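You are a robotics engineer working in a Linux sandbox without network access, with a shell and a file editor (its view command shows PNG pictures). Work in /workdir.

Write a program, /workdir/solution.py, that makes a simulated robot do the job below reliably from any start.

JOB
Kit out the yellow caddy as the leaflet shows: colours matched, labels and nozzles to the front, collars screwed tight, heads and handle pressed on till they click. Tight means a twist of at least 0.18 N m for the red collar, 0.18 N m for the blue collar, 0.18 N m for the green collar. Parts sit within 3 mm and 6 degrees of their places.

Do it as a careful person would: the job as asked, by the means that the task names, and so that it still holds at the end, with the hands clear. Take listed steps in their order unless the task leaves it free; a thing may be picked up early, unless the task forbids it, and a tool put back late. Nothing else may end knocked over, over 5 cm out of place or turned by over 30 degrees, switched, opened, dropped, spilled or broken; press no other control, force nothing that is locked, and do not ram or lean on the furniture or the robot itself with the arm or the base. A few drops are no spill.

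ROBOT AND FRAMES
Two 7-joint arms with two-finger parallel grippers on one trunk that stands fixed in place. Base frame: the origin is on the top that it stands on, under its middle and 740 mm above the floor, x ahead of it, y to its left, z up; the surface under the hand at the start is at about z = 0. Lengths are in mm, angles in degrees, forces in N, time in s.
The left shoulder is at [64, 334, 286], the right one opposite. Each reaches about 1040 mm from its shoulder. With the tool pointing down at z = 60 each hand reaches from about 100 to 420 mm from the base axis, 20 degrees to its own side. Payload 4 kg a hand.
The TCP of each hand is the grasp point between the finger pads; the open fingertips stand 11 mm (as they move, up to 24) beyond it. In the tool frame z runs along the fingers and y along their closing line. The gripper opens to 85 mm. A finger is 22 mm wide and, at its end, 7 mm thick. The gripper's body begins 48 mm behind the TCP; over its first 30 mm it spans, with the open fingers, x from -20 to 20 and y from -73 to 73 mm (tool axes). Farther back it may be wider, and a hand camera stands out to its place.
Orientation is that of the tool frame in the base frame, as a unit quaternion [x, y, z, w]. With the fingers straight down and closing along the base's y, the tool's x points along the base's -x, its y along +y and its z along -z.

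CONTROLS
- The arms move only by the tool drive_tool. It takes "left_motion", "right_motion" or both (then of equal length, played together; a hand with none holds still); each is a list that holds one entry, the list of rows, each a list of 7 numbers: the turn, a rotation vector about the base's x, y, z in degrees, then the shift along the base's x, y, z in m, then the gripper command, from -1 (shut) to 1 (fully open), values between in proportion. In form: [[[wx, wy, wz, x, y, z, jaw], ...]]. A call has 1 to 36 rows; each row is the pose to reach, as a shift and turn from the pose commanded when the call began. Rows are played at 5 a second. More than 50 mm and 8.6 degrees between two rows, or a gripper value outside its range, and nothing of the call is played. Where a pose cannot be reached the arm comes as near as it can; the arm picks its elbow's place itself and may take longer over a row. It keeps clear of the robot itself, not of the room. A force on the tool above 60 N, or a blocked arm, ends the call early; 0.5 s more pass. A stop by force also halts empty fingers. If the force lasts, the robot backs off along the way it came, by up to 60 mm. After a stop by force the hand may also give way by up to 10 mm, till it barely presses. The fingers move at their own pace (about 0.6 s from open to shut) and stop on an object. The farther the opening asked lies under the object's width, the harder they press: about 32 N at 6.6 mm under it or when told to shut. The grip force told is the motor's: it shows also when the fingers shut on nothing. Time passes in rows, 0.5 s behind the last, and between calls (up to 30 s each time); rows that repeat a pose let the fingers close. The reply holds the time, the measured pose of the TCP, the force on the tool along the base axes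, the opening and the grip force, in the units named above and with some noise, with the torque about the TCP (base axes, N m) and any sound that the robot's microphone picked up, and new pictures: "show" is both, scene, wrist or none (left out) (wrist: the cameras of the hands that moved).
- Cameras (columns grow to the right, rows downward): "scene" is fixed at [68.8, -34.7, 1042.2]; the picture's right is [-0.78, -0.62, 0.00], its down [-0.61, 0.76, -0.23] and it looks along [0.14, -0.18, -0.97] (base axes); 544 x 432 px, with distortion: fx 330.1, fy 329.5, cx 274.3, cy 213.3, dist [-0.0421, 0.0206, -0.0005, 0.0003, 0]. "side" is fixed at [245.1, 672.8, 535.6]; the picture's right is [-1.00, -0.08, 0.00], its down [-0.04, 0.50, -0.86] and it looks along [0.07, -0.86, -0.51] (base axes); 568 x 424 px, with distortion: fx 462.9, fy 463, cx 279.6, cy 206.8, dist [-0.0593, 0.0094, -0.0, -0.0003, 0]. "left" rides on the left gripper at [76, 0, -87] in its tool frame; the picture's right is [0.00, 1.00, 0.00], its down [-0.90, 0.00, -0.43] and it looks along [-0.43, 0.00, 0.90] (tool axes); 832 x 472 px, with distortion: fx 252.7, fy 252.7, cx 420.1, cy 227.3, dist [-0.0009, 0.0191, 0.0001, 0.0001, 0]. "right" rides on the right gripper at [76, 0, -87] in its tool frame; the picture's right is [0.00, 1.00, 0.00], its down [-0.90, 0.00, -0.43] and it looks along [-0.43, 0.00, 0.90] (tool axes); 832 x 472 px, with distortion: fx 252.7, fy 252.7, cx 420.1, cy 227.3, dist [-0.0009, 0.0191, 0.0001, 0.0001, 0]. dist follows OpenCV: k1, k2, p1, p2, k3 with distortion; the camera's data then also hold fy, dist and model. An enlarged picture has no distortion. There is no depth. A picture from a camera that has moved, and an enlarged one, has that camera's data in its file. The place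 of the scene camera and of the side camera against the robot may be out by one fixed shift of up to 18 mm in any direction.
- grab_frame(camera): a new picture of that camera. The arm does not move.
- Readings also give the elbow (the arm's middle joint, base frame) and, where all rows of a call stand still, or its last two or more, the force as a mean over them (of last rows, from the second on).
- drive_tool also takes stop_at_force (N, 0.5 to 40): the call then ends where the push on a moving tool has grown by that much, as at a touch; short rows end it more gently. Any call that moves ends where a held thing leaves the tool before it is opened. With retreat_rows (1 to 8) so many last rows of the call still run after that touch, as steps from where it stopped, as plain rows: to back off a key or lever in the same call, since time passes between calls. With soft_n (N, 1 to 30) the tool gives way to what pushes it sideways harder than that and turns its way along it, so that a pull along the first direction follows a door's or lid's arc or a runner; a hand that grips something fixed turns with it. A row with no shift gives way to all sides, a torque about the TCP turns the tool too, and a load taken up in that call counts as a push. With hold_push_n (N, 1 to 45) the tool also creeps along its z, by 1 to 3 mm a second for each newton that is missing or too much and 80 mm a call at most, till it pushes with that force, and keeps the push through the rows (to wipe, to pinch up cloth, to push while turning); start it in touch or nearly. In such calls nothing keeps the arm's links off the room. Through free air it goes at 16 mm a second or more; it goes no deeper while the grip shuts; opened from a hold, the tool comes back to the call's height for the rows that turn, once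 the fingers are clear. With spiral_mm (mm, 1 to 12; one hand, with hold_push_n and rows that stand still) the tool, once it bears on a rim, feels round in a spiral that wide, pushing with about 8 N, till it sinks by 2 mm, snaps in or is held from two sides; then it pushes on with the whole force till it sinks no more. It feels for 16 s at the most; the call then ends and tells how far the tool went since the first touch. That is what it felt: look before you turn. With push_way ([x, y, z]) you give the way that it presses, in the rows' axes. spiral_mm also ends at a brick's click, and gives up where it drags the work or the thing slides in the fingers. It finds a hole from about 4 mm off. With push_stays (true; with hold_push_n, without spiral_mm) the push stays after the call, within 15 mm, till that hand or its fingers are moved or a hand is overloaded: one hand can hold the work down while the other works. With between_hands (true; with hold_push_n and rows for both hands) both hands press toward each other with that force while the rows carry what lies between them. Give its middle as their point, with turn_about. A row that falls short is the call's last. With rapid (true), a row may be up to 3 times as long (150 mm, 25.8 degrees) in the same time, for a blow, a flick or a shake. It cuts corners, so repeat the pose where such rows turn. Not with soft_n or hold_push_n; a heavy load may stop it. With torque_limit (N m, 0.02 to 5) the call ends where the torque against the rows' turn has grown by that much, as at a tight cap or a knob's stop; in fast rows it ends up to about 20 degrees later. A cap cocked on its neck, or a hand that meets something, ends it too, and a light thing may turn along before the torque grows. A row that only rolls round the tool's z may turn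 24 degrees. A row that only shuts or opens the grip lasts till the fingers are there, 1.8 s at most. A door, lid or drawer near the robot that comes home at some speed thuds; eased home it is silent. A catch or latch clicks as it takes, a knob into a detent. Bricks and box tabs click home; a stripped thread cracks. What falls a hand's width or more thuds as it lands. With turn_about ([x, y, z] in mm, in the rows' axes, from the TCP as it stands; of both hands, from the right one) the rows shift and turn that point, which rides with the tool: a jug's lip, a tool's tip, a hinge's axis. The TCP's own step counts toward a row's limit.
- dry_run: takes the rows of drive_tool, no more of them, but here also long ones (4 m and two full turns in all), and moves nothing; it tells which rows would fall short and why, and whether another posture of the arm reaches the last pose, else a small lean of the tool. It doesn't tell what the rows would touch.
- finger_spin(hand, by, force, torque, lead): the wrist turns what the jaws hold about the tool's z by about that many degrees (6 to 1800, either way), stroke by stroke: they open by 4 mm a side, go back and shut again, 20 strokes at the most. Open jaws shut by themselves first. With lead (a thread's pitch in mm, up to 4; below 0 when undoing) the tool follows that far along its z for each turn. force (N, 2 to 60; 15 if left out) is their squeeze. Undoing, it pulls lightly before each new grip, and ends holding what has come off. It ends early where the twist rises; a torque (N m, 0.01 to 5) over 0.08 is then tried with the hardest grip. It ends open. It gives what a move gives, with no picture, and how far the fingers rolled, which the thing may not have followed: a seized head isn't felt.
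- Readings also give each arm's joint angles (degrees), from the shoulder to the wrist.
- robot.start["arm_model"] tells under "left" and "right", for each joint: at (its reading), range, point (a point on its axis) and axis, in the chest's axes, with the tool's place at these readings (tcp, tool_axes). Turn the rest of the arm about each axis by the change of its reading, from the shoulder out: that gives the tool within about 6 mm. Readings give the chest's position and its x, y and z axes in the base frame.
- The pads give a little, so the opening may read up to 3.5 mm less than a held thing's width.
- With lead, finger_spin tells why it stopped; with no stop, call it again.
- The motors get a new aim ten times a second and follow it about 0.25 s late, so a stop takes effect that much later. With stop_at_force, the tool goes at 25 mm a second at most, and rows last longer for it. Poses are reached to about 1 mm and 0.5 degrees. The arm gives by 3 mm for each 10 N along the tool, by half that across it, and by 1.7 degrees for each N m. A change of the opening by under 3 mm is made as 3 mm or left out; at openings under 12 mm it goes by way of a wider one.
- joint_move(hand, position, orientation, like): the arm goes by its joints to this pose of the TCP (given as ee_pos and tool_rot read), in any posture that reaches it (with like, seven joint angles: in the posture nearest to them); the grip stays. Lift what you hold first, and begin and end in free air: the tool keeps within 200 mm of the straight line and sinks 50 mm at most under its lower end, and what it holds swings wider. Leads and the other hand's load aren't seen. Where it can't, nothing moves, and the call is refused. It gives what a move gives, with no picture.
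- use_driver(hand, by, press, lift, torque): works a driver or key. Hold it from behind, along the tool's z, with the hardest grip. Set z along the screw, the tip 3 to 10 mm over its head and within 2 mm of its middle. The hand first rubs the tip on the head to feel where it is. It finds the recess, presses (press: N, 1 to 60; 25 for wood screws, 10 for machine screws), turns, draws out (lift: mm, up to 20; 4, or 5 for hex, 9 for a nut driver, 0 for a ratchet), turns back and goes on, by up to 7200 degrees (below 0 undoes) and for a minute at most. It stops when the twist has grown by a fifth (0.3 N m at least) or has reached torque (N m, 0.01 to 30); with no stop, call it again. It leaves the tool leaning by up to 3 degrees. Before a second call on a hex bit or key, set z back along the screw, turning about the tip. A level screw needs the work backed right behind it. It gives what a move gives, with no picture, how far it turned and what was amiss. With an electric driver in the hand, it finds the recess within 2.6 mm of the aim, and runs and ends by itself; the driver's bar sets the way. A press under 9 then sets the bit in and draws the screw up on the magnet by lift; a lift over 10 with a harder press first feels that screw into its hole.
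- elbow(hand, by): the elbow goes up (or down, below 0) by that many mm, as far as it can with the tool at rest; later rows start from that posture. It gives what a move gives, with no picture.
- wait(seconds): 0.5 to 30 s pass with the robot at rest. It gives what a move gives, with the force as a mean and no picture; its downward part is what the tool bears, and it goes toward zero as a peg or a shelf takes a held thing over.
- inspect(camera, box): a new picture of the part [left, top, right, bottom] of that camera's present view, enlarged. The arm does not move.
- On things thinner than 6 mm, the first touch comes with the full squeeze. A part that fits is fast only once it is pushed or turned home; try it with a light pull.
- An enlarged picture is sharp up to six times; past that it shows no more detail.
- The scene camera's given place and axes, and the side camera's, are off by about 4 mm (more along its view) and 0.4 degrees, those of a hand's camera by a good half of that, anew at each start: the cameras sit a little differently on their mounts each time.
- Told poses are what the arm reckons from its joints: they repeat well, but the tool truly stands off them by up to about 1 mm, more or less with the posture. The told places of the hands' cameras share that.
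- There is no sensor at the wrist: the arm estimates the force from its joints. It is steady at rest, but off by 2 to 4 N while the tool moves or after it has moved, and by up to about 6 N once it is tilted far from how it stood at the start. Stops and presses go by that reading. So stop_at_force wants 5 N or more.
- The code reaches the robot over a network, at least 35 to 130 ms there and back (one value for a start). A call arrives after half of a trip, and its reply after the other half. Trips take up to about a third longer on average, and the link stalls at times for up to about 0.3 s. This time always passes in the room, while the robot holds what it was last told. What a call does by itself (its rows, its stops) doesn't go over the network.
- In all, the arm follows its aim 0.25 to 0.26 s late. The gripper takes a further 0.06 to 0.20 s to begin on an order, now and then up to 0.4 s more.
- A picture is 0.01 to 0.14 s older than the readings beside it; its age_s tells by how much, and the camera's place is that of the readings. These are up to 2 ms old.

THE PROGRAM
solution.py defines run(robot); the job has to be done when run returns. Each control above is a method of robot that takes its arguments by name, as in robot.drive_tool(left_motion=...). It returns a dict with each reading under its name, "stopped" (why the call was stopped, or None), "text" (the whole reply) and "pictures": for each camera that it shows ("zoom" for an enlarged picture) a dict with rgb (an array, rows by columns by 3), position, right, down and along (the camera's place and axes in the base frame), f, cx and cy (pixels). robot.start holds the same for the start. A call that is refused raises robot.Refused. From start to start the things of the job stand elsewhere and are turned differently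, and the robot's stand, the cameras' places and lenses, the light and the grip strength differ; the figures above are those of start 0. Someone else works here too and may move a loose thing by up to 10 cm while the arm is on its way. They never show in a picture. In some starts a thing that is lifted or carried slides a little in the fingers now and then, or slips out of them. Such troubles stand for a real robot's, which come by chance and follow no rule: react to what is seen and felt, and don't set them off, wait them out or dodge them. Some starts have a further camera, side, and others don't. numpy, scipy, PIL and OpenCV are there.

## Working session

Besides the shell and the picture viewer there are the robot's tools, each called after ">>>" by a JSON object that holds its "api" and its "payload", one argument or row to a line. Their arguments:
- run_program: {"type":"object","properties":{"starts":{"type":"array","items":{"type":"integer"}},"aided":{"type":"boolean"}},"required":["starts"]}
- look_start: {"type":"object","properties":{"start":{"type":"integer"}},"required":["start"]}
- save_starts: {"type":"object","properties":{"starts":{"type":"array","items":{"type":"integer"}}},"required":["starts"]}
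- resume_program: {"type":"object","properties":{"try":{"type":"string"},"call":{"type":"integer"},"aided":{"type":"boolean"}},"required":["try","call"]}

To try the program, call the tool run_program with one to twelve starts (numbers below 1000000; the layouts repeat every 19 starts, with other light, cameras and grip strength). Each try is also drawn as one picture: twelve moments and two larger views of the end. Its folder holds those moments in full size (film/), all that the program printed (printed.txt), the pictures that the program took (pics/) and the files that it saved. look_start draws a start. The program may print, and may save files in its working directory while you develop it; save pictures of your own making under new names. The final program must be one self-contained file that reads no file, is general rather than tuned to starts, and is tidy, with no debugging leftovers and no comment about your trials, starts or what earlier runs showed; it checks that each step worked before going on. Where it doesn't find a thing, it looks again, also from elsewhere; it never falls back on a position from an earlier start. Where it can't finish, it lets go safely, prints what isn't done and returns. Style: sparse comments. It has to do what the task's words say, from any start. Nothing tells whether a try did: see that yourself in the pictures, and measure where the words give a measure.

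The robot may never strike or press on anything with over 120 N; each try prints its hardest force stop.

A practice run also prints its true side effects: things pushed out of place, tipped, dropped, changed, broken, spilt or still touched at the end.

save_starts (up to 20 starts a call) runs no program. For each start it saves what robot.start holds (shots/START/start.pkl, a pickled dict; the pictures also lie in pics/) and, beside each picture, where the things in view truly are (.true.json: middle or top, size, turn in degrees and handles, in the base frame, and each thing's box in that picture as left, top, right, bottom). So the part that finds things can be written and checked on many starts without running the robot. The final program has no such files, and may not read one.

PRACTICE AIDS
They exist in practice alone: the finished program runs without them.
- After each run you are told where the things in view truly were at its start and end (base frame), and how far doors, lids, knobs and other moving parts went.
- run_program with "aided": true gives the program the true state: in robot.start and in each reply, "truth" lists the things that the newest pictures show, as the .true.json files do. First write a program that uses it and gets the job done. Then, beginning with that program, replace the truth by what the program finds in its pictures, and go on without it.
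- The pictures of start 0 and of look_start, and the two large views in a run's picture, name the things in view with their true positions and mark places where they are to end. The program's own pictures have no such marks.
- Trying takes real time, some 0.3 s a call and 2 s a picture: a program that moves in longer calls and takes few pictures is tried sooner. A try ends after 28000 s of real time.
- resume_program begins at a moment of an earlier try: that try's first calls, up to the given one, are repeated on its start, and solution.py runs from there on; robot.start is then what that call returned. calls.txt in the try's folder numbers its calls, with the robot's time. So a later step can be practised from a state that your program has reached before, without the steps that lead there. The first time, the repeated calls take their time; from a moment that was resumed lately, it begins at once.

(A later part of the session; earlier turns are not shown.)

```bash
cd /workdir; cat src/00_head.py src/10_mesh.py src/15_parts.py src/20_arm.py
```

```text
"""Kits out the cleaning caddy: bottles, dip tubes, collars, heads, brush, pumice block, handle.

Lengths are in mm and angles in degrees. A pose is a 4 x 4 matrix in the base frame.
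"""
import copy
import functools
import itertools

import cv2
import numpy as np
from scipy import ndimage
from scipy.spatial import ConvexHull
from scipy.spatial.transform import Rotation

EX, EY, EZ = np.eye(3)
COLOURS = ("red", "blue", "green")
NEVER = 1e4


class Trouble(Exception):
    """A step did not work."""


# ---------------------------------------------------------------- poses

def wrap(angle, period=360.0):
    return (angle + period / 2) % period - period / 2


def unit(v):
    return v / np.maximum(np.linalg.norm(v, axis=-1, keepdims=True), 1e-9)


def shift(x=0.0, y=0.0, z=0.0):
    pose = np.eye(4)
    pose[:3, 3] = x, y, z
    return pose


def turn(axis, angle=1.0):
    pose = np.eye(4)
    pose[:3, :3] = cv2.Rodrigues(np.radians(np.asarray(axis, float) * angle))[0]
    return pose


def inverse(pose):
    return np.linalg.inv(pose)


def apply(pose, points):
    return np.asarray(points, float) @ pose[:3, :3].T + pose[:3, 3]


def apply_each(poses, points):
    return (poses[:, :3].reshape(-1, 4) @ np.c_[points, np.ones(len(points))].T).reshape(len(poses), 3, -1).transpose(0, 2, 1)


def nudged(pose, step):
    """Shifts by step[:3] and turns about the pose's own origin by step[3:], in outer axes."""
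    out = pose.copy()
    out[:3, :3] = turn(step[3:])[:3, :3] @ pose[:3, :3]
    out[:3, 3] += step[:3]
    return out


def difference(a, b):
    """The step that nudges a into b."""
    spin = Rotation.from_matrix(b[:3, :3] @ a[:3, :3].T).as_rotvec(degrees=True)
    return np.r_[b[:3, 3] - a[:3, 3], spin]


def gap(a, b):
    step = difference(a, b)
    return np.linalg.norm(step[:3]), np.linalg.norm(step[3:])


def heading(v):
    return np.degrees(np.arctan2(v[1], v[0]))


def lean(v):
    return np.degrees(np.arccos(np.clip(v[..., 2], -1, 1)))


def upright(x, y, z=0.0, yaw=0.0):
    return shift(x, y, z) @ turn(EZ, yaw)


def pointing_down(x, y, z, yaw, tilt=0.0):
    """A tool pose with its camera toward yaw; tilt swings the fingers toward the camera's side."""
    return upright(x, y, z, yaw) @ turn(EX, 180) @ turn(EY, tilt)


def raised(pose, height):
    return shift(z=max(height - pose[2, 3], 0)) @ pose


def tipping(pose):
    """A tool pose's turn away from pointing down, as a rotation vector, and its yaw without that turn."""
    tip = unit(np.cross(pose[:3, 2], EZ)) * lean(-pose[:3, 2])
    return tip, heading((turn(-tip) @ pose)[:, 0])


def along(poses, pace):
    """Even steps of pace at most from the first pose through the others."""
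    marks = np.cumsum([0, *(max(np.divide(gap(a, b), (pace, 7.5))) for a, b in zip(poses, poses[1:]))])
    places = np.interp(np.linspace(0, marks[-1], int(marks[-1]) + 2)[1:-1], marks, range(len(poses)))
    return [*(nudged(poses[int(p)], p % 1 * difference(poses[int(p)], poses[int(p) + 1])) for p in places), poses[-1]]


def line(start, goal, pace):
    return along([start, goal], pace)


# ---------------------------------------------------------------- shapes

def ring(hx, hy, r, z, n=6):
    """A rounded rectangle at height z."""
    a = (np.arange(4 * n) + 0.5) * np.pi / (2 * n)
    c, s = np.cos(a), np.sin(a)
    reach = r / np.sqrt(c[0]) if n > 1 else r / c[0]
    return np.c_[np.sign(c) * (hx - r) + reach * c, np.sign(s) * (hy - r) + reach * s, np.full(4 * n, z)]


def lathe(*profile, n=6):
    return np.array([ring(r, r, r, z, n) for r, z in profile])


def capped(rings):
    rings = np.asarray(rings, float)
    ends = [r.mean(0) + 1e-4 * (r - r.mean(0)) for r in (rings[0], rings[-1])]
    return np.array([ends[0], *rings, ends[1]])


def block(hx, hy, z0, z1, r=0.1, n=1):
    return capped([ring(hx, hy, r, z0, n), ring(hx, hy, r, z1, n)])


def slab(outline, half, bevel=0.0):
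    """An outline in the y-z plane, drawn out along x."""
    y, z = np.transpose(outline).astype(float)
    outer = np.c_[y, z][::int(np.sign(np.sum(y * np.roll(z, -1) - z * np.roll(y, -1))))]
    inner = outer + bevel * unit(np.roll(outer, -1, 0) - np.roll(outer, 1, 0))[:, ::-1] * [-1, 1]
    layers = {-half: inner, bevel - half: outer, half - bevel: outer, half: inner}
    return capped([np.insert(points, 0, x, 1) for x, points in layers.items()])


class Mesh:
    """Surfaces lofted through stacks of rings, with the edges that a camera can see on them."""

    def __init__(self, *lofts, lines=()):
        quads, ends, sides = [], [], []
        for rings in lofts:
            after = np.roll(rings, -1, 1)
            faces = np.stack([rings[:-1], after[:-1], after[1:], rings[1:]], 2)
            number = sum(map(len, quads)) + np.arange(faces[..., 0, 0].size).reshape(faces.shape[:2])
            padded = np.vstack([number[:1], number, number[-1:]])
            quads.append(faces.reshape(-1, 4, 3))
            ends += [np.stack([rings, after], 2), np.stack([rings[:-1], rings[1:]], 2)]
            sides += [np.stack([padded[:-1], padded[1:]], 2), np.stack([np.roll(number, 1, 1), number], 2)]
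        self.quads = np.vstack(quads)
        self.ends = np.vstack([e.reshape(-1, 2, 3) for e in ends])
        self.sides = np.vstack([s.reshape(-1, 2) for s in sides])
        cross = np.cross(self.quads[:, 2] - self.quads[:, 0], self.quads[:, 3] - self.quads[:, 1])
        self.normals, self.areas = unit(cross), np.linalg.norm(cross, axis=1) / 2
        self.sharp = (np.einsum("ij,ij->i", *self.normals[self.sides.T]) < 0.62) | np.equal(*self.sides.T)
        for z in lines:
            self.sharp |= np.abs(self.ends[:, :, 2] - z).max(1) < 0.01
        self.corners = self.quads.reshape(-1, 3)
        self.low, self.high = self.corners.min(0), self.corners.max(0)
        self.middle = (self.low + self.high) / 2
        self.radius = np.linalg.norm(self.corners - self.middle, axis=1).max()

    def hides(self, eye, points, slack=1.0):
        """Which of the points lie behind this mesh, seen from eye (all in the mesh's frame)."""
        quads = self.quads - eye
        depth = np.einsum("ij,ij->i", self.normals, quads[:, 0])
        front = (depth < 0) & (self.areas > 0.3)
        quads, rays = quads[front], points - eye
        walls = unit(np.cross(quads, np.roll(quads, -1, 1))).astype(np.float32)
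        ways = unit(rays).astype(np.float32)
        inside = np.ones((len(points), len(quads)), bool)
        for k in range(4):
            inside &= ways @ walls[:, k].T <= 1e-7
        i, j = np.nonzero(inside)
        hit = depth[front][j] / np.minimum(np.einsum("ij,ij->i", ways[i], self.normals[front][j]), -1e-6)
        hidden = np.zeros(len(points), bool)
        hidden[i[hit < np.linalg.norm(rays[i], axis=1) - slack]] = True
        return hidden

    def marks(self, eye, spacing):
        """Edge numbers and fractions of points along the outlines and creases that face eye."""
        front = (np.einsum("ij,ij->i", self.normals, self.quads[:, 0] - eye) < 0)[self.sides]
        shown = np.nonzero((front[:, 0] != front[:, 1]) | (self.sharp & front.any(1)))[0]
        run = np.r_[0, np.cumsum(np.linalg.norm(np.diff(self.ends[shown], axis=1)[:, 0], axis=1))]
        along = np.arange(spacing / 2, run[-1], spacing)
        k = np.searchsorted(run, along) - 1
        return shown[k], (along - run[k]) / (run[k + 1] - run[k])

    def edges(self, eye, spacing):
        number, part = self.marks(eye, spacing)
        a, b = self.ends[number, 0], self.ends[number, 1]
        points = a + part[:, None] * (b - a)
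        seen = ~self.hides(eye, points)
        return points[seen], unit(b - a)[seen]


# ---------------------------------------------------------------- the parts

PITCH, FRONT_ROW, BACK_ROW, FLOOR = 92.0, -38.0, 42.0, 12.0
RACK_PITCH, RACK_TOP = 64.0, 8.0


def pocket(x, y, hx, hy, r, top, n=3):
    rings = [ring(hx - inset, hy - inset, max(r - inset, 0.5), z, n)
             for inset, z in ((0, 8), (0, top), (3.5, top - 1.3), (3.5, FLOOR))]
    return capped(rings)[1:] + [x, y, 0]


class Kind:
    """What is known of a sort of part.

    solids: rounded boxes (x, y, z0, z1, half x, half y, corner radius) that stand for it in clearance checks.
    tinted, plain: tell the points of its surface that bear its colour, and those that don't.
    grips: (point, closing axis, width, depths of the fingertips past the point, cost).
    rests: the ways in which it can stand or lie, as turns of its frame.
    turns: the number of turns about its z that leave it looking the same.
    stands: whether it stays upright without a holder.
    contrast, purity: how well its edges and its colour show, as shares of the usual.
    """

    def __init__(self, mesh, solids, tinted=None, plain=None, grips=(), rests=(), turns=1, stands=True,
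                 contrast=1.0, purity=1.0):
        self.mesh, self.solids, self.grips, self.turns = mesh, np.array(solids, float), grips, turns
        self.contrast, self.purity = contrast, purity
        self.round, self.stands = turns > 4, stands
        self.rests = [shift(z=-apply(r, mesh.corners)[:, 2].min()) @ r for r in (np.eye(4), *rests)]
        count = 4000
        face = np.searchsorted(np.cumsum(mesh.areas), (np.arange(count) + 0.5) / count * mesh.areas.sum())
        u, v = (np.arange(count)[:, None] * [0.7548777, 0.5698403] % 1).T[:, :, None]
        a, b, c, d = mesh.quads[face].transpose(1, 0, 2)
        points, normals = (1 - v) * (a + u * (b - a)) + v * (d + u * (c - d)), mesh.normals[face]

        def patch(chosen):
            spots = np.c_[points, normals][chosen]
            return spots[np.linspace(0, len(spots) - 1, 200).astype(int)]

        self.tinted = patch(tinted(points, normals) if tinted else slice(None))
        self.plain = patch(plain(points, normals)) if plain else np.empty((0, 6))
        pool, hull = np.vstack([mesh.corners, points]), [mesh.middle]
        far = np.full(len(pool), np.inf)
        for _ in range(50):
            far = np.minimum(far, np.linalg.norm(pool - hull[-1], axis=1))
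            hull.append(pool[far.argmax()])
        self.hull = np.array(hull)


CADDY = Kind(
    Mesh(block(135, 75, 0, 8, 2, 2),
         *[pocket(k * PITCH, FRONT_ROW, 31.4, 31.4, 5.5, 41.1) for k in (-1, 0, 1)],
         pocket(-PITCH, BACK_ROW, 24.6, 24.6, 24.6, 44, 6),
         pocket(0, BACK_ROW, 14.8, 10.8, 3, 55),
         pocket(PITCH, BACK_ROW, 32.3, 17.8, 3, 44)),
    [(0, 0, 0, 8, 135, 75, 0), (0, FRONT_ROW, 0, 44, 124, 32, 7), (-PITCH, BACK_ROW, 0, 46, 25, 25, 25),
     (0, BACK_ROW, 0, 57, 15, 11, 4), (PITCH, BACK_ROW, 0, 46, 33, 18, 5)],
    lambda p, n: n[:, 2] > -0.5)

RACK = Kind(
    Mesh(block(94.8, 129.8, 0, RACK_TOP, 1.5, 2),
         *[lathe((13.3, RACK_TOP), (13.3, 137.5), (10.5, 137.5)) + [k * RACK_PITCH, 45, 0] for k in (-1, 0, 1)]),
    [(0, 0, -8, RACK_TOP, 95, 130, 0), (30, 108, 0, 45, 15, 11, 2),
     *[(k * RACK_PITCH, 45, 0, 137.5, 13.4, 13.4, 13.4) for k in (-1, 0, 1)],
     *[(k * RACK_PITCH, -20, 0, top, r, r, r) for k in (-1, 0, 1) for top, r in ((35, 10), (55, 6))]],
    lambda p, n: p[:, 2] > RACK_TOP - 1, purity=0.7)
RACK.plain = np.array([(*point, 0, *EZ) for t in np.linspace(-1, 1, 32)
                       for point in ((-103, 130 * t), (103, 130 * t), (95 * t, -138), (95 * t, 138))])

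BOTTLE = Kind(
    Mesh(capped([*[ring(27.1, 27.1, 9.1, z) for z in (2.3, 89, 97, 99.5)],
                 *lathe((14, 124), (13, 140), (11.3, 140), (11.3, 90))]), lines=(89, 97)),
    [(0, 0, 0, 103, 27, 27, 8), (0, 0, 0, 113, 20, 20, 12), (0, 0, 0, 140, 14, 14, 14)],
    lambda p, n: (np.abs(p[:, 2] - 93) < 4) & (np.abs(p[:, :2]).max(1) > 20),
    lambda p, n: (np.abs(p[:, 2] - 67) > 37) & (np.hypot(p[:, 0], p[:, 1]) > 12),
    [*[((0, 0, z), axis, 54, depths, cost) for axis in (EX, EY)
       for z, depths, cost in ((100, (24, 17), 0), (85, (6,), 50), (50, (8,), 80), (15, (8,), 120))],
     *[((0, 0, 133), turn(EZ, a)[:3, 0], 27.5, (10, 6), 60) for a in range(0, 180, 30)]],
    [turn(EX, 90)], 4, purity=0.55)
BOTTLE.rests[0] = np.eye(4)
LABEL_TITLE = np.array([(x, -27, z) for x in range(-14, 15, 2) for z in range(73, 85, 2)], float)

TUBE = Kind(
    Mesh(capped(lathe((3, -127.5), (3, -32), (9.4, -22), (9.4, 0), (13, 0), (13, 2.3), (6, 2.3), (6, 28), (4.5, 30), n=4)),
         lines=(30,)),
    [(0, 0, -128, 0, 3, 3, 3), (0, 0, -26, 0, 10, 10, 10), (0, 0, 0, 3, 13, 13, 13), (0, 0, 0, 30, 6, 6, 6)],
    None, None,
    [((0, 0, 18), EX, 12, (13, 9, 5), 0), ((0, 0, -13), EX, 19, (6,), 100), *[((0, 0, z), EX, 6, (2.5,), 200) for z in (-50, -95)]],
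    [turn(EX, 85.5)], 24, False, 0.9, 0.8)
TUBE.rests[0] = shift(z=137.5 - RACK_TOP)

COLLAR = Kind(
    Mesh(lathe((7.2, 21.1), (14.5, 19), (14.5, 0), (17.6, 0), (17.6, 21.2), (7.2, 21.2))),
    [(0, 0, 0, 21, 18, 18, 18)],
    lambda p, n: (np.hypot(p[:, 0], p[:, 1]) > 15) | (np.abs(n[:, 2]) > 0.5), None,
    [((0, 0, 11), EX, 36, (9, 6.5, 4), 0), *[((0, 0, z), EX, 36, (4,), 80) for z in (6, 15)], ((0, 0, 10.5), EZ, 21, (4, -6), 80)],
    [turn(EX, 180), turn(EX, 90)], 24)

HEAD = Kind(
    Mesh(slab([(20.2, 14), (26.2, 22), (18.4, 37.4), (-0.3, 42.6), (-34.7, 38.5), (-34.7, 21.4), (-11, 14)], 11.8, 1.2),
         lathe((7, 8), (7, 0), (10.5, 0), (10.5, 15), n=4),
         slab([(-46.2, 23.1), (-46.2, 36.8), (-34.8, 36.8), (-34.8, 23.1)], 7.9, 1.5),
         slab([(-23.3, 18), (-26.2, -0.4), (-33, 1.8), (-33.3, 21.7)], 5.5),
         slab([(-26.2, -0.4), (-41.7, -18.6), (-44.1, -15.9), (-33, 1.8)], 5.5), lines=(37.4,)),
    [(0, -4, 14, 42, 12, 31, 1), (0, 0, 0, 14, 10.4, 10.4, 10.4), (0, -40, 23, 38, 8, 6.5, 1),
     (0, -29, 0, 20, 5.5, 5, 1), (0, -37, -19, 0, 5.5, 7, 1)],
    lambda p, n: (p[:, 1] > -34.75) & ((p[:, 1] > -20) | (p[:, 2] > 22)),
    lambda p, n: (p[:, 1] < -38) | ((p[:, 1] < -20) & (p[:, 2] < 8)),
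    [((0, -1, 28), EX, 24, (15, 10, 3), 0), ((0, -10, 26), EY, 71.5, (9, 5, 1), 30), ((0, 0, 21), EZ, 42.5, (9, 5), 40),
     ((0, 0, 6), EX, 21, (5,), 100)],
    [turn(EY, 90), turn(EY, -90), turn(EX, 174.3)], 1, False)
HEAD.rests[0] = shift(z=35.3 - RACK_TOP) @ turn(EX, 3.7)

BRUSH = Kind(
    Mesh(capped(lathe((18, 0), (18, 23.4), (18.9, 23.5), (18.9, 31), (7.2, 40), (9.7, 110), (6, 118), n=5))),
    [(0, 0, 0, 34, 19, 19, 19), (0, 0, 0, 118, 9.3, 9.3, 9.3)],
    lambda p, n: p[:, 2] > 23, None,
    [((0, 0, 100), EX, 18.3, (18, 7), 0), ((0, 0, 70), EX, 16.5, (6, 3), 50), ((0, 0, 27), EX, 37.5, (8, 4), 80)],
    [turn(EX, 90), turn(EX, 96.4)], 24)

PUMICE = Kind(
    Mesh(capped([ring(27.5 - e, 12.8 - e, 4.3 - e, z, 2) for e, z in ((1.6, 0), (0, 2.5), (0, 72.4), (1.6, 75))])),
    [(0, 0, 0, 75, 27.5, 13, 3)],
    None, None,
    [((0, 0, z), axis, width, (18, 8, 3), cost) for z, cost in ((60, 0), (20, 80)) for axis, width in ((EX, 55), (EY, 26))],
    [turn(EX, 90), turn(EY, 90)], 2)

HANDLE = Kind(
    Mesh(block(10, 6.5, 0, 212.8, 1, 1),
         capped([ring(9.7 - e, 11 - e, 7 - e, x, 3) for x, e in ((-49.2, 3), (-45.6, 0), (45.6, 0), (49.2, 3))]
                )[..., [2, 0, 1]] + [0, 0, 223.4]),
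    [(0, 0, 0, 215, 11, 7, 1), (0, 0, 212, 234, 50, 10, 3)],
    None, None,
    [((0, 0, 223), EY, 20, (17,), 0), *[((0, 0, z), EX, 21, (5, 2), 40 + abs(z - 155)) for z in (190, 155, 110, 60)],
     *[((x, 0, 223), EZ, 22, (6,), 200) for x in (-32, 32)]],
    [turn(EX, 89)], 2, False)

HOLDERS = {kind: [(k * RACK_PITCH, y) for k in (-1, 0, 1)] for kind, y in ((TUBE, 45), (HEAD, -20), (COLLAR, -102))}
HOLDERS[HANDLE] = [(30, 108)]


class Thing:
    """One part. seat is its place in the caddy's frame, base the part that takes it, pose None where unknown."""

    def __init__(self, name, kind, colour, pose=None, seat=None, base=None):
        self.name, self.kind, self.colour, self.pose = name, kind, colour, pose
        self.seat, self.base = seat, base
        self.aboard = self.done = False
        self.fast = kind not in (COLLAR, HEAD, HANDLE)
        self.last_seen, self.label_votes, self.tried = None, np.zeros(4), []

    def lose(self, near=None):
        self.last_seen = self.middle if near is None else near
        self.pose, self.aboard, self.done = None, False, False

    def moved(self, pose):
        return Thing(self.name, self.kind, self.colour, pose)

    @property
    def middle(self):
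        return apply(self.pose, self.kind.mesh.middle)

    def hides(self, eye, points):
        rays, middle = points - eye, self.middle - eye
        part = np.clip(rays @ middle / np.einsum("ij,ij->i", rays, rays), 0, 1)
        hidden = np.linalg.norm(part[:, None] * rays - middle, axis=1) < self.kind.mesh.radius
        if hidden.any():
            back = inverse(self.pose)
            hidden[hidden] = self.kind.mesh.hides(apply(back, eye), apply(back, points[hidden]))
        return hidden


# ---------------------------------------------------------------- the gripper

LENS = shift(76, 0, -87) @ turn(EY, -25.5) @ turn(EZ, 90)
WIDEST = 85.0


def fingertip(width):
    """How far the fingertips stand beyond the TCP."""
    return np.sqrt(57.15 ** 2 - (width / 2 - 5) ** 2) - 32.2


def knuckles(width):
    """The (y, z) ends of a finger's inner and outer link."""
    half, tip = width / 2, fingertip(width)
    return np.array([[(12.7, -76), (half + 7.8, tip - 44)], [(55 + width / 11, -63 - width / 3.5), (half + 25, tip - 50)]])


def finger_pads(width):
    tip = fingertip(width)
    outline = [(-11, tip - 37.5), (11, tip - 37.5), (11, tip - 3), (8, tip), (-8, tip), (-11, tip - 3)]
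    return [apply(turn(EZ, 90), slab(outline, 3.3)) + [0, side * (width / 2 + 3.3), 0] for side in (-1, 1)]


def gripper_outline(width):
    """Corner points of convex pieces that cover the gripper as its own camera sees it."""
    half, tip = width / 2, fingertip(width)
    square = np.array([(-1, -1), (-1, 1), (1, 1), (1, -1)])
    sections = [(9, [(half + 7, tip - 5), (half + 14.5, tip - 5), (half + 14.5, tip - 44), (half + 7, tip - 44)]),
                (14, [(half + 5, tip - 36), (half + 16, tip - 36), (half + 30, tip - 46), (half + 5, tip - 60)]),
                (15, [(0, -47), (24, -47), (44, -80), (0, -110)])]
    sections += [(x, (link[:, None] + 6 * square).reshape(-1, 2)) for x, link in zip((20, 16), knuckles(width))]
    return [np.array([(x, side * y, z) for y, z in outline for x in (-hx, hx)])
            for hx, outline in sections for side in (-1, 1)] + [p.reshape(-1, 3) for p in finger_pads(width)]


def gripper_balls(width):
    """Balls (x, y, z, radius) that fill the gripper and the wrist; the first 24 are the pads."""
    half, tip = width / 2, fingertip(width)
    finger = [(x, half + 3.8, tip - z, 3.8) for x in (-7.2, 0, 7.2) for z in (3.8, 13, 23, 33)]
    finger += [(x, half + 9, tip - z, 5) for x in (-3.5, 3.5) for z in (11, 22, 33)]
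    inner, outer = knuckles(width)
    finger += [(x, *(inner[0] + t * (inner[1] - inner[0])), 7) for x in (-12, 0, 12) for t in (0.5, 0.75, 1)]
    finger += [(x, *(outer[0] + t * (outer[1] - outer[0])), 8) for x in (-7, 7) for t in (0, 0.33, 0.67, 1)]
    finger += [(0, 9, -61, 14), (0, 24, -80, 20), (56, 30, -153, 22), (-45, 7, -93, 16), (-45, 7, -109, 16)]
    balls = [(x, side * y, z, r) for x, y, z, r in finger for side in (-1, 1)]
    balls += [(82, 0, -99, 22), (54, 0, -114, 10), (56, 0, -153, 22)]
    return np.array(balls + [(0, 0, -z, 41) for z in (128, 165, 200, 235, 270)] + [(0, 0, -310, 55)])


# ---------------------------------------------------------------- kinematics

class Linkage:
    """One arm's joints, taken from the robot's own model."""

    def __init__(self, model, chest):
        back, points, axes = chest, [], []
        for point, axis, angle in zip(np.array(model["point"]), np.array(model["axis"]), model["at"]):
            points.append(apply(back, point))
            axes.append(back[:3, :3] @ axis)
            back = back @ shift(*point) @ turn(axis, -angle) @ shift(*-point)
        tool = shift(*model["tcp"])
        tool[:3, :3] = Rotation.from_matrix(np.transpose(model["tool_axes"])).as_matrix()
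        self.points, self.axes, self.tool = np.array(points), unit(np.array(axes)), back @ tool
        self.low, self.high = np.transpose(model["range"])
        self.signs = np.sign(self.axes.sum(1))
        self.shoulder = np.r_[points[0][:2], points[1][2]]
        self.lengths = np.diff([points[1][2], points[3][2], points[5][2], self.tool[2, 3]])

    def joints(self, poses):
        """The joint angles that reach these poses with the elbow up."""
        upper, fore, hand = self.lengths
        wrist = poses[:, :3, 3] - hand * poses[:, :3, 2] - self.shoulder
        span = np.linalg.norm(wrist, axis=1)
        bend = np.arccos(np.clip((span ** 2 - upper ** 2 - fore ** 2) / (2 * upper * fore), -1, 1))
        swing = np.arctan2(wrist[:, 1], wrist[:, 0])
        bow = np.arccos(wrist[:, 2] / span) - np.arctan2(fore * np.sin(bend), upper + fore * np.cos(bend))
        forearm = Rotation.from_euler("ZY", np.c_[swing, bow + bend]).inv().as_matrix()
        rest = forearm @ poses[:, :3, :3] @ self.tool[:3, :3].T
        side = np.where(rest[:, 0, 2] < 0, -1, 1)
        angles = (swing, bow, 0 * bow, bend, np.arctan2(side * rest[:, 1, 2], side * rest[:, 0, 2]),
                  side * np.arccos(np.clip(rest[:, 2, 2], -1, 1)), np.arctan2(side * rest[:, 2, 1], -side * rest[:, 2, 0]))
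        return np.degrees(np.transpose(angles)) * self.signs

    def elbows(self, joints):
        swing, bow = np.radians(joints * self.signs)[:, :2].T
        return self.shoulder + self.lengths[0] * np.c_[np.sin(bow) * np.cos(swing), np.sin(bow) * np.sin(swing), np.cos(bow)]

    def strain(self, joints):
        """A cost that grows toward the joints' limits and as the upper arm leans back."""
        spare = np.minimum(joints - self.low - [40, 98, 0, 12, 0, 3, -6], self.high - joints - [40, 5, 0, 1.5, 0, 2, -6])
        cost = ramp(spare, np.array([30, 10, 1, 8, 1, 6, 40]), 0) ** 2 @ [20, 20, 0, 20, 0, 20, 50] + (joints[..., 4] / 25) ** 2
        return cost + (spare.min(-1) < 0) * (NEVER - 100 * spare.min(-1))
```

```bash
cd /workdir; cat src/30_view.py src/35_find.py src/40_hand.py
```

```text
# ---------------------------------------------------------------- pictures

HUES = {"red": (-25, -12, 11, 17), "orange": (12, 17, 29, 35), "yellow": (31, 37, 56, 68),
        "green": (75, 95, 160, 175), "blue": (192, 204, 234, 244)}


def ramp(value, zero, one):
    return np.clip((value - zero) / (one - zero), 0, 1)


def blur(image, sigma):
    return cv2.GaussianBlur(image, (0, 0), sigma)


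def colour_cast(rgb):
    rgb = blur(rgb.astype(np.float32), 2)[::4, ::4].reshape(-1, 3) + 1
    lit = rgb[(rgb.mean(1) > np.median(rgb)) & (rgb.max(1) < 245)]
    return np.median(lit / lit.mean(1, keepdims=True), axis=0)


def camera_pose(picture):
    pose = shift(*picture["position"])
    pose[:3, :3] = Rotation.from_matrix(np.transpose([picture[axis] for axis in ("right", "down", "along")])).as_matrix()
    return pose


class View:
    """An enlarged picture from a hand's camera, with that camera's pose."""

    def __init__(self, picture, tool, width, mount, cast):
        self.f, self.centre = picture["f"], np.array([picture["cx"], picture["cy"]])
        self.rgb = np.clip(picture["rgb"] / cast, 0, 255).astype(np.uint8)
        self.size = np.array(self.rgb.shape[1::-1])
        self.told, self.tool, self.width = camera_pose(picture), tool, width
        self.pose = self.told @ mount
        self.clear = np.ones(self.rgb.shape[:2], np.uint8)
        for piece in gripper_outline(width):
            corners = np.clip(self.project(apply(tool, piece)), -20000, 20000).astype(np.int32)
            cv2.fillConvexPoly(self.clear, cv2.convexHull(corners), 0)
        self.clear = cv2.erode(self.clear, None, iterations=int(2 + self.f / 130))
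        self.masks = {}
        self.tones = np.uint16(1000 * np.log(blur(self.rgb.astype(np.float32), 0.8) + 20))
        # Like pictures taken with the hand elsewhere: only edges that show in all of them count.
        self.twins = []

    @property
    def eye(self):
        return self.pose[:3, 3]

    def project(self, points):
        local = (points - self.eye) @ self.pose[:3, :3]
        return self.centre + self.f * local[..., :2] / np.maximum(local[..., 2:], 1e-3)

    def scale(self, points):
        """Pixels per mm at these points."""
        return self.f / np.maximum((points - self.eye) @ self.pose[:3, 2], 30)

    def framed(self, points):
        pixels = self.project(points)
        return ((pixels > 3) & (pixels < self.size - 4)).all(-1)

    def at(self, image, points):
        column, row = np.clip(np.round(self.project(points)), 0, self.size - 1).astype(int).T
        return image[row, column]

    def shows(self, points, screens=()):
        """Which points are in the picture and not behind the gripper or the given things."""
        seen = self.framed(points) & (self.at(self.clear, points) > 0)
        for thing in screens:
            seen[seen] = ~thing.hides(self.eye, points[seen])
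        return seen

    def mask(self, colour):
        """How well each pixel fits a colour or a finish, from 0 to 255."""
        if colour not in self.masks:
            rgb = blur(self.rgb.astype(np.float32), 0.7)
            hue, saturation, value = cv2.split(cv2.cvtColor(rgb, cv2.COLOR_RGB2HSV))
            vivid = ramp(saturation * value / (value + 12), 0.14, 0.26)
            light = value / np.percentile(value[::4, ::4][self.clear[::4, ::4] >= self.clear.max()] + 1, 75)
            if colour in HUES:
                a, b, c, d = HUES[colour]
                hue = (hue - a) % 360 + a
                fit = vivid * ramp(hue, a, b) * ramp(hue, d, c)
            elif colour == "speckled":
                size = min(1.0, 0.75 * self.eye[2] / self.f)
                small = cv2.resize(np.log1p(light), None, fx=size, fy=size, interpolation=cv2.INTER_AREA)
                rough = np.sqrt(np.abs(cv2.medianBlur(cv2.cornerMinEigenVal(small, 3), 5)))
                fit = (1 - vivid) * cv2.resize(ramp(rough, 0.011, 0.023), tuple(self.size))
            else:
                fit = (1 - vivid) * ramp(light, *((0.7, 0.5) if colour == "dark" else (0.4, 0.6)))
            self.masks[colour] = (255 * fit * self.clear).astype(np.uint8)
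        return self.masks[colour]


def sample(image, pixels):
    return cv2.remap(image, np.float32(pixels), None, cv2.INTER_LINEAR, borderMode=cv2.BORDER_REPLICATE)


class Probes:
    """Short search lines across a model's edges in one picture."""

    def __init__(self, view, points, ways, reach):
        pixels = view.project(points)
        along = view.project(points + 0.1 * ways) - pixels
        self.scale = np.median(view.scale(points))
        along = unit(along)
        across = along[:, ::-1] * [1, -1]
        self.points = points
        self.slope = np.stack([np.einsum("ij,ij->i", view.project(points + 0.1 * e) - pixels, across) * 10
                               for e in np.eye(3)], 1)
        self.half = int(np.clip(reach * self.scale, 4, 70)) + 2
        line = pixels[:, None] + np.arange(-self.half - 1, self.half + 2)[:, None] * across[:, None]
        line, along = np.float32(line), np.float32(along[:, None])
        tones = np.float32([sum(sample(each.tones, line + k * along) for k in (-2.7, -0.9, 0.9, 2.7))
                            for each in (view, *view.twins)]) / 4000
        steep = np.sqrt(np.square(tones[:, :, 2:] - tones[:, :, :-2]) @ np.ones(3, np.float32)).min(0) / 2
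        before, here, after = steep[:, :-2], steep[:, 1:-1], steep[:, 2:]
        peak = (here > before) & (here >= after)
        self.offsets = np.arange(1 - self.half, self.half) + peak * (after - before) / np.maximum(
            2 * (2 * here - before - after), 1e-9)
        self.strength = peak * here ** 2 / (here ** 2 + 0.03 ** 2) * np.sqrt(here / (steep.max(1, keepdims=True) + 1e-9))

    def pull(self, moved, width):
        """For probes whose edges have moved so many pixels: the way to the picture's edge, and its weight."""
        miss = self.offsets - moved[:, None]
        weight = self.strength * np.exp(-0.5 * (miss / max(width * self.scale, 0.8)) ** 2)
        best = np.arange(len(miss)), weight.argmax(1)
        return miss[best], weight[best]

    def jacobian(self, frame):
        """How the edges move in the picture for shifts along and turns round a frame's axes."""
        return np.c_[self.slope @ frame[:3, :3], np.radians(np.cross(self.points - frame[:3, 3], self.slope)) @ frame[:3, :3]]


# ---------------------------------------------------------------- finding things

SLIDING = np.array([8, 8, 0.01, 0.01, 0.01, 12])
FREE = np.array([8, 8, 5, 12, 12, 12])
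SURE, CLEAR = 0.42, 0.62


def probe(thing, view, screens, reach):
    mesh = thing.kind.mesh
    if not view.framed(apply(thing.pose, thing.kind.hull)).any():
        return None
    points, ways = mesh.edges(apply(inverse(thing.pose), view.eye), np.sqrt(mesh.radius) / 3.5)
    points = apply(thing.pose, points)
    seen = view.shows(points, screens)
    return Probes(view, points[seen], ways[seen] @ thing.pose[:3, :3].T, reach) if seen.sum() > 12 else None


def probe_pads(view, reach):
    points, ways = Mesh(*finger_pads(view.width)).edges(apply(inverse(view.tool), view.eye), 1.0)
    points = apply(view.tool, points)
    return Probes(view, points, ways @ view.tool[:3, :3].T, reach) if view.framed(points).all() else None


def solve(rows, sofar, width):
    """The step, in standard deviations, that lays the probed edges on the pictures' edges."""
    step = np.zeros(len(sofar))
    for _ in range(6):
        matrix, pull = np.eye(len(step)), -(sofar + step)
        for probes, jacobian in rows:
            miss, weight = probes.pull(jacobian @ step, width)
            weight = weight / (4 * (0.25 + (0.3 * probes.scale) ** 2))
            matrix = matrix + jacobian.T @ (jacobian * weight[:, None])
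            pull = pull + jacobian.T @ (weight * miss)
        step += np.linalg.solve(matrix, pull)
    return step


def fitted(thing, views, screens, play=SLIDING, frame=None, widths=(4, 2, 1, 0.6)):
    """The thing, moved by about play at most (along and round frame's axes) to match the pictures."""
    frame = shift(*thing.middle) if frame is None else frame
    inside, sofar = inverse(frame) @ thing.pose, np.zeros(6)
    for width in widths:
        found = filter(None, (probe(thing, view, screens, 3 * width) for view in views))
        sofar += solve([(probes, probes.jacobian(frame) * play) for probes in found], sofar, width)
        thing = thing.moved(frame @ nudged(np.eye(4), sofar * play) @ inside)
    if thing.kind.round:
        thing.pose = thing.pose @ turn(EZ, -(sofar * play)[3:] @ inside[:3, 2])
    return thing


def edge_support(thing, views, screens, ways=np.eye(3)):
    """The share of the thing's edges that show. Each counts by how much it moves when the thing goes those ways."""
    shown, total = 0.0, 3.0 * len(ways)
    for probes in filter(None, (probe(thing, view, screens, 2) for view in views)):
        counts = np.linalg.norm(probes.slope @ ways.T, axis=1) / np.linalg.norm(probes.slope, axis=1)
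        shown, total = shown + counts @ probes.pull(0 * counts, 0.85)[1], total + counts.sum()
    return shown / total


def tint(thing, views, screens, patch):
    """How much of a patch on a thing is seen in the thing's colour, and how much is seen at all."""
    spots, normals = apply(thing.pose, patch[:, :3]), patch[:, 3:] @ thing.pose[:3, :3].T
    coloured = seen = 0.0
    for view in views:
        facing = np.einsum("ij,ij->i", unit(view.eye - spots), normals) - 0.15
        keep = facing > 0
        keep[keep] = view.shows(spots[keep], [thing, *screens])
        if keep.any():
            coloured += facing[keep] @ view.at(view.mask(thing.colour), spots[keep]) / 255 / len(spots)
            seen += facing[keep].sum() / len(spots)
    return coloured, seen


def label_vote(pose, view, screens):
    """Above zero where a label's dark title shows on the -y side of a bottle, below zero where that side is blank."""
    title, paper = apply(pose, LABEL_TITLE), apply(pose, LABEL_TITLE - 15 * EZ)
    seen = view.shows(title, screens) & view.shows(paper, screens)
    weight = seen.mean() * ramp(unit(title[0] - view.eye) @ pose[:3, 1], 0.14, 0.3)
    if weight < 0.1:
        return 0.0
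    contrast = (view.at(view.tones, paper[seen]).mean(0) - view.at(view.tones, title[seen]).mean(0)).max() / 1000
    return weight * (2 * ramp(contrast, 0.03, 0.15) - 1)


def support(thing, views, screens, known=True, ways=np.eye(3)):
    """How well the pictures bear out that the thing is at its pose, from 0 to 1."""
    coloured, seen = tint(thing, views, screens, thing.kind.tinted)
    stained, bare = tint(thing, views, screens, thing.kind.plain)
    fit = (coloured + 0.003) / (seen + 0.004) - stained / (bare + 0.05)
    # Shade and reflections spoil the colours of these parts, so they count for little once the part is known.
    least = 0.9 if known and thing.kind in (BOTTLE, TUBE, HANDLE) else 0
    colour = max(ramp(fit / thing.kind.purity, 0.15, 0.75), least)
    return colour * edge_support(thing, views, screens, ways) / thing.kind.contrast


class Votes:
    """Level slices over a part of the bench that tell how often each point is seen in a colour."""
    CELL = 4.0

    def __init__(self, views, colour, known, low, high):
        self.low, self.shape = low, tuple(((high - low) / self.CELL).astype(int))
        self.slices, self.warps, self.weights, self.layers, self.toward = {}, {}, {}, [], []
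        grid = np.dstack([*(np.indices(self.shape) * self.CELL + low[:, None, None]), np.full(self.shape, 70)])
        for eye, group in itertools.groupby(views, lambda view: tuple(view.eye.round(-1))):
            self.layers.append([(view, self.layer(view, colour, known)) for view in group])
            self.toward.append(unit(np.float32(eye - grid)))

    @staticmethod
    def layer(view, colour, known):
        """Where the colour is seen, and where it could be. Known things are blanked out."""
        alike, parts = view.clear * np.uint8(255), view.clear * np.uint8(255)
        for thing in known:
            image = alike if thing.colour == colour or (colour not in HUES and thing.colour in HUES) else parts
            if (image is alike or thing.kind.grips) and view.framed(apply(thing.pose, thing.kind.hull)).any():
                for quad in np.clip(view.project(apply(thing.pose, thing.kind.mesh.quads)), -9000, 9000):
                    cv2.fillConvexPoly(image, quad.astype(np.int32), 0)
        mask = cv2.dilate(view.mask(colour), None)
        return blur(np.minimum(np.dstack([mask, np.maximum(mask, parts)]), cv2.erode(alike, None, iterations=3)[..., None]), 2)

    def warp(self, view, layer, level):
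        lens = np.c_[EX * view.f, EY * view.f, [*view.centre, 1]] @ view.pose[:3, :3].T
        plane = np.c_[EY * self.CELL, EX * self.CELL, [*self.low, level * self.CELL] - view.eye]
        return cv2.split(cv2.warpPerspective(layer, lens @ plane, self.shape[::-1], flags=cv2.WARP_INVERSE_MAP))

    def at(self, level, normal):
        if level not in self.warps:
            self.warps[level] = np.array([np.max([self.warp(*pair, level) for pair in group], axis=0) for group in self.layers])
        if normal not in self.weights:
            self.weights[normal] = np.maximum(np.array(self.toward) @ unit(np.float32(normal)) - 0.15, 0)
        if (level, normal) not in self.slices:
            coloured, seen = np.einsum("vcij,vij->cij", self.warps[level], self.weights[normal])
            self.slices[level, normal] = np.uint8(255 * (coloured + 2) / (seen + 10))
        return self.slices[level, normal]

    def scores(self, pose, patch):
        """For each cell, the mean vote of a patch when its pose is shifted there."""
        cells = np.round(apply(pose, patch[::3, :3]) / self.CELL).astype(int)
        normals = np.round(1.3 * patch[::3, 3:] @ pose[:3, :3].T)
        pad = np.abs(cells[:, :2]).max(initial=1)
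        total = np.zeros(np.add(self.shape, 2 * pad), np.uint16)
        shown = normals[:, 2] >= 0
        for (i, j, level), normal in zip(cells[shown], normals[shown]):
            total[pad - i:pad - i + self.shape[0], pad - j:pad - j + self.shape[1]] += self.at(level, tuple(normal))
        return total[pad:-pad, pad:-pad] / np.float32(255 * max(shown.sum(), 1))

    def guesses(self, kind, rest, places):
        """The likeliest poses of a part in one of its rests, at so many places, with their scores."""
        period = 360 / kind.turns if abs(rest[2, 2]) > 0.999 else 360
        poses = [turn(EZ, yaw) @ rest for yaw in np.arange(0, period, 5 if kind.mesh.radius > 100 else 15)]
        poses = [shift(*-apply(pose, kind.tinted[:, :3].mean(0))[:2]) @ pose for pose in poses]
        scores = np.array([self.scores(pose, kind.tinted) - 0.7 * self.scores(pose, kind.plain) for pose in poses])
        best = scores.max(0)
        peaks = np.argwhere((best == ndimage.maximum_filter(best, 9)) & (best > max(0.12 if len(kind.plain) else 0.21, 0.4 * best.max())))
        for i, j in sorted(peaks, key=lambda peak: -best[tuple(peak)])[:places]:
            corner = np.maximum([i - 4, j - 4], 0)
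            window = scores[:, corner[0]:i + 5, corner[1]:j + 5]
            by_turn = window.max((1, 2))
            by_turn *= by_turn == ndimage.maximum_filter1d(by_turn, 1 + len(poses) // 8 * 2, mode="wrap")
            for k in np.argsort(-by_turn)[:min(1 + len(poses) // 12, np.count_nonzero(by_turn), 3)]:
                cell = corner + np.unravel_index(window[k].argmax(), window[k].shape)
                yield by_turn[k], shift(*(self.low + cell * self.CELL)) @ poses[k]


def neighbours(thing):
    """Poses round a match, in case it has settled on the wrong edges."""
    frame = upright(*apply(thing.pose, thing.kind.tinted[:, :3].mean(0)), heading(thing.pose[:, 1]))
    steps = [shift(*10 * turn(EZ, a)[:2, 0]) for a in range(0, 360, 90)] + [turn(EZ, a) for a in (22, -22, 180)]
    return [thing.moved(frame @ step @ inverse(frame) @ thing.pose) for step in steps]


def first(pairs, count):
    return sorted(pairs, key=lambda pair: -pair[0])[:count]


def best_match(thing, guesses, views, screens):
    """Fits each guess as it rests, and the best ones also tilted. Gives the support and the thing."""
    def tried(guess, play, widths, count=12):
        hull = apply(guess.pose, guess.kind.hull)
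        shown = [(view.shows(hull).mean() * view.scale(guess.middle), view) for view in views]
        shown = [view for size, view in first(shown, count) if size > 0]
        match = fitted(guess, shown, screens, play, widths=widths)
        return support(match, shown, screens, known=False) * (0.83 if play is FREE else 1), match

    rough = first([tried(thing.moved(pose), SLIDING, (4, 1.5), 5) for pose in guesses], 3)
    if rough and 0.15 < rough[0][0] < CLEAR:
        rough += [tried(near, SLIDING, (4, 1.5), 5) for near in neighbours(rough[0][1])]
    rough = [match for score, match in first(rough, 3) if score > 0.7 * first(rough, 1)[0][0]]
    fine = [tried(match, SLIDING, (2, 1, 0.6)) for match in rough]
    fine += [tried(match, FREE, (5, 3, 2, 1, 0.6)) for match in rough if thing.kind.grips]
    return first([(0.0, thing), *fine], 1)[0]


def search(thing, views, others, low, high):
    """Tries a thing's rests all over an area: on the table, and on the plates of the tray and the caddy."""
    votes, plates, guesses = Votes(views, thing.colour, others, low, high), [o for o in others if not o.kind.grips], []
    for rest, floor in itertools.product(thing.kind.rests, (0, RACK_TOP) if thing.kind.grips else (0,)):
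        for score, pose in votes.guesses(thing.kind, shift(z=floor) @ rest, 3):
            outside = min((np.abs(apply(inverse(plate.pose) @ pose, thing.kind.mesh.middle)) - plate.kind.mesh.high)[:2].max()
                          for plate in plates) if len(plates) > 1 else 0
            if outside < thing.kind.mesh.radius if floor else outside > -10:
                guesses.append((score, pose))
    return best_match(thing, [pose for _, pose in first(guesses, 20)], views, others)


def calibrate(cameras, things):
    """Fits the cameras' mounts and the things' poses together. cameras: lists of one camera's views."""
    play = np.r_[np.tile(SLIDING, len(things)), np.tile([2, 2, 3, 0.3, 0.3, 0.3], len(cameras))]
    before = [difference(np.eye(4), inverse(views[0].told) @ views[0].pose) for views in cameras]
    sofar = np.r_[np.zeros(6 * len(things)), *before] / play
    poses = [thing.pose for thing in things]
    for width in (5, 3, 2, 1.3, 0.8, 0.5):
        rows = []
        for number, views in enumerate(cameras, len(things)):
            for view in views:
                found = [probe(thing, view, things[:k] + things[k + 1:], 3 * width) for k, thing in enumerate(things)]
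                for k, probes in enumerate([*found, probe_pads(view, 3 * width)]):
                    if probes:
                        jacobian = np.zeros((len(probes.points), len(sofar) // 6, 6))
                        jacobian[:, number] = -probes.jacobian(view.pose)
                        if k < len(things):
                            jacobian[:, k] = probes.jacobian(shift(*things[k].pose[:3, 3]))
                        rows.append((probes, jacobian.reshape(-1, len(sofar)) * play))
        sofar += solve(rows, sofar, width)
        steps = (sofar * play).reshape(-1, 6)
        for thing, pose, step in zip(things, poses, steps):
            thing.pose = nudged(pose, step)
        mounts = [nudged(np.eye(4), step) for step in steps[len(things):]]
        for views, mount in zip(cameras, mounts):
            for view in views:
                view.pose = view.told @ mount
    return mounts


# ---------------------------------------------------------------- the hands

class Hand:
    def __init__(self, robot, side):
        self.robot, self.side = robot, side
        chest = shift(*robot.start["chest position"])
        self.linkage = Linkage(robot.start["arm_model"][side], chest)
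        self.held = self.hold = None
        self.snags = []
        self.read(robot.start)
        self.jaw = min(self.width, WIDEST)
        self.picture = robot.start["pictures"].get(side) or robot.grab_frame(camera=side)["pictures"][side]
        self.lens = inverse(self.pose) @ camera_pose(self.picture)
        self.mount, self.cast = np.eye(4), colour_cast(self.picture["rgb"])
        self.home = pointing_down(370, self.linkage.shoulder[1], 420, 0, -10)
        self.perch = pointing_down(460, self.linkage.shoulder[1], 865, 0, 90)

    @property
    def parked(self):
        return gap(self.pose, self.perch)[0] < 100

    def read(self, reply):
        self.pose = shift(*reply[f"{self.side}_ee_pos"])
        self.pose[:3, :3] = Rotation.from_quat(reply[f"{self.side}_tool_rot"]).as_matrix()
        self.width, self.joints, self.elbow = (np.array(reply[f"{self.side}_{name}"]) for name in ("width", "joint angles", "elbow"))
        if self.held and (self.width < 5 or "left the tool" in (reply["stopped"] or "")):
            thing, self.held = self.held, None
            thing.lose(self.pose[:3, 3])
            raise Trouble(f"the {thing.name} slipped out")
        if self.held:
            self.held.pose = self.pose @ self.hold
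        return reply

    def play(self, poses, start=None, **options):
        steps = [difference(self.pose if start is None else start, pose) for pose in poses]
        rows = [[*step[3:].tolist(), *(step[:3] / 1000).tolist(), float(2 * self.jaw / WIDEST - 1)] for step in steps]
        return self.read(self.robot.drive_tool(**{f"{self.side}_motion": [rows]}, **options))

    def follow(self, poses):
        """Goes through poses in free air, keeping the elbow up. Where it falls short, it goes back a little."""
        trail = [self.pose]
        for part in np.array_split(np.array(poses), 1 + (len(poses) - 1) // 10):
            stopped = self.play(part, trail[-1])["stopped"]
            trail += list(part)
            if stopped or max(gap(self.pose, trail[-1])) > 8:
                self.snags.append(self.pose)
                reached = np.argmin([sum(gap(self.pose, pose)) for pose in trail])
                self.play(along([self.pose, *trail[reached::-1][:3]], 25)[:36])
                self.raise_elbow()
                raise Trouble(f"the {self.side} hand fell short" + (f" ({stopped})" if stopped else ""))
            self.raise_elbow()

    def raise_elbow(self):
        wanted = self.linkage.joints(self.pose[None])
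        sag = np.linalg.norm(self.linkage.elbows(wanted) - self.elbow)
        # Raised across the point over the shoulder, the elbow would wind the arm up.
        if sag > (55 if wanted[0, 1] * np.sign(self.joints[1]) > 5 else 150):
            self.read(self.robot.elbow(hand=self.side, by=float(sag)))

    def settle(self, goal, within=0.5):
        for _ in range(2):
            distance, angle = gap(self.pose, goal)
            if distance < within and angle < 0.6 * within:
                break
            self.play(line(self.pose, goal, 10))

    def feel(self, goal, force, pace=5.0):
        """Goes slowly toward goal. Tells whether it touched something."""
        return bool(self.play(line(self.pose, goal, max(pace, gap(self.pose, goal)[0] / 35)), stop_at_force=force)["stopped"])

    def push(self):
        """Presses down harder and harder, at last with a wiggle, then eases off. Tells whether something clicked."""
        def clicks(force, sway=0.0):
            poses = [shift(sway * np.sin(a), sway * np.sin(2 * a)) @ self.pose for a in np.linspace(0, 2 * np.pi, 9)]
            text = self.play(poses, hold_push_n=force, push_way=[0, 0, -1])["text"]
            return "snap" in text or "click" in text

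        clicked = clicks(25) or clicks(35) or clicks(45) or clicks(45, 1.5)
        return clicks(4) or clicked

    def twirl(self, angle, torque):
        """Turns the cap between the open jaws, with the wrist in the middle of its range. Gives why it stopped."""
        roll = -self.joints[6] * self.linkage.axes[6] @ self.linkage.tool[:3, 2] - np.copysign(65, angle)
        self.follow([self.pose @ turn(EZ, part) for part in np.linspace(0, roll, int(abs(roll) / 8) + 2)[1:]])
        reply = self.read(self.robot.finger_spin(hand=self.side, by=angle, force=20, torque=torque, lead=np.copysign(4, angle)))
        self.jaw = self.width
        return reply["stopped"] or ""

    def swing(self, goal):
        self.read(self.robot.joint_move(
            hand=self.side, position=goal[:3, 3].tolist(), like=self.linkage.joints(goal[None])[0].tolist(),
            orientation=Rotation.from_matrix(goal[:3, :3]).as_quat().tolist()))

    def grip(self, width):
        self.jaw = min(width, WIDEST)
        if abs(self.jaw - self.width) > 2:
            self.play([self.pose])

    def enlarge(self, left, top, width):
        height, full = self.picture["rgb"].shape[:2]
        size = np.round(np.array([full, height]) * np.clip(width / full, 1 / 6, 1))
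        corner = np.clip(np.round([left, top]), 0, [full, height] - size)
        box = np.r_[corner, corner + size].astype(int).tolist()
        picture = self.robot.inspect(camera=self.side, box=box)["pictures"]["zoom"]
        return View(picture, camera_pose(picture) @ inverse(self.lens), self.width, self.mount, self.cast)

    def snap(self, point, radius):
        """A picture of what lies within radius of a point."""
        x, y, z = apply(inverse(self.pose @ self.lens), point)
        scale = self.picture["f"] / max(z, 50)
        return self.enlarge(self.picture["cx"] + scale * (x - 1.76 * radius), self.picture["cy"] + scale * (y - radius),
                            scale * 3.52 * radius)

    def panorama(self):
        full = self.picture["rgb"].shape[1]
        return [self.enlarge(left * full, top * full, 0.53 * full) for left, top in ((0, 0), (0.47, 0), (0.235, 0.24))]
```

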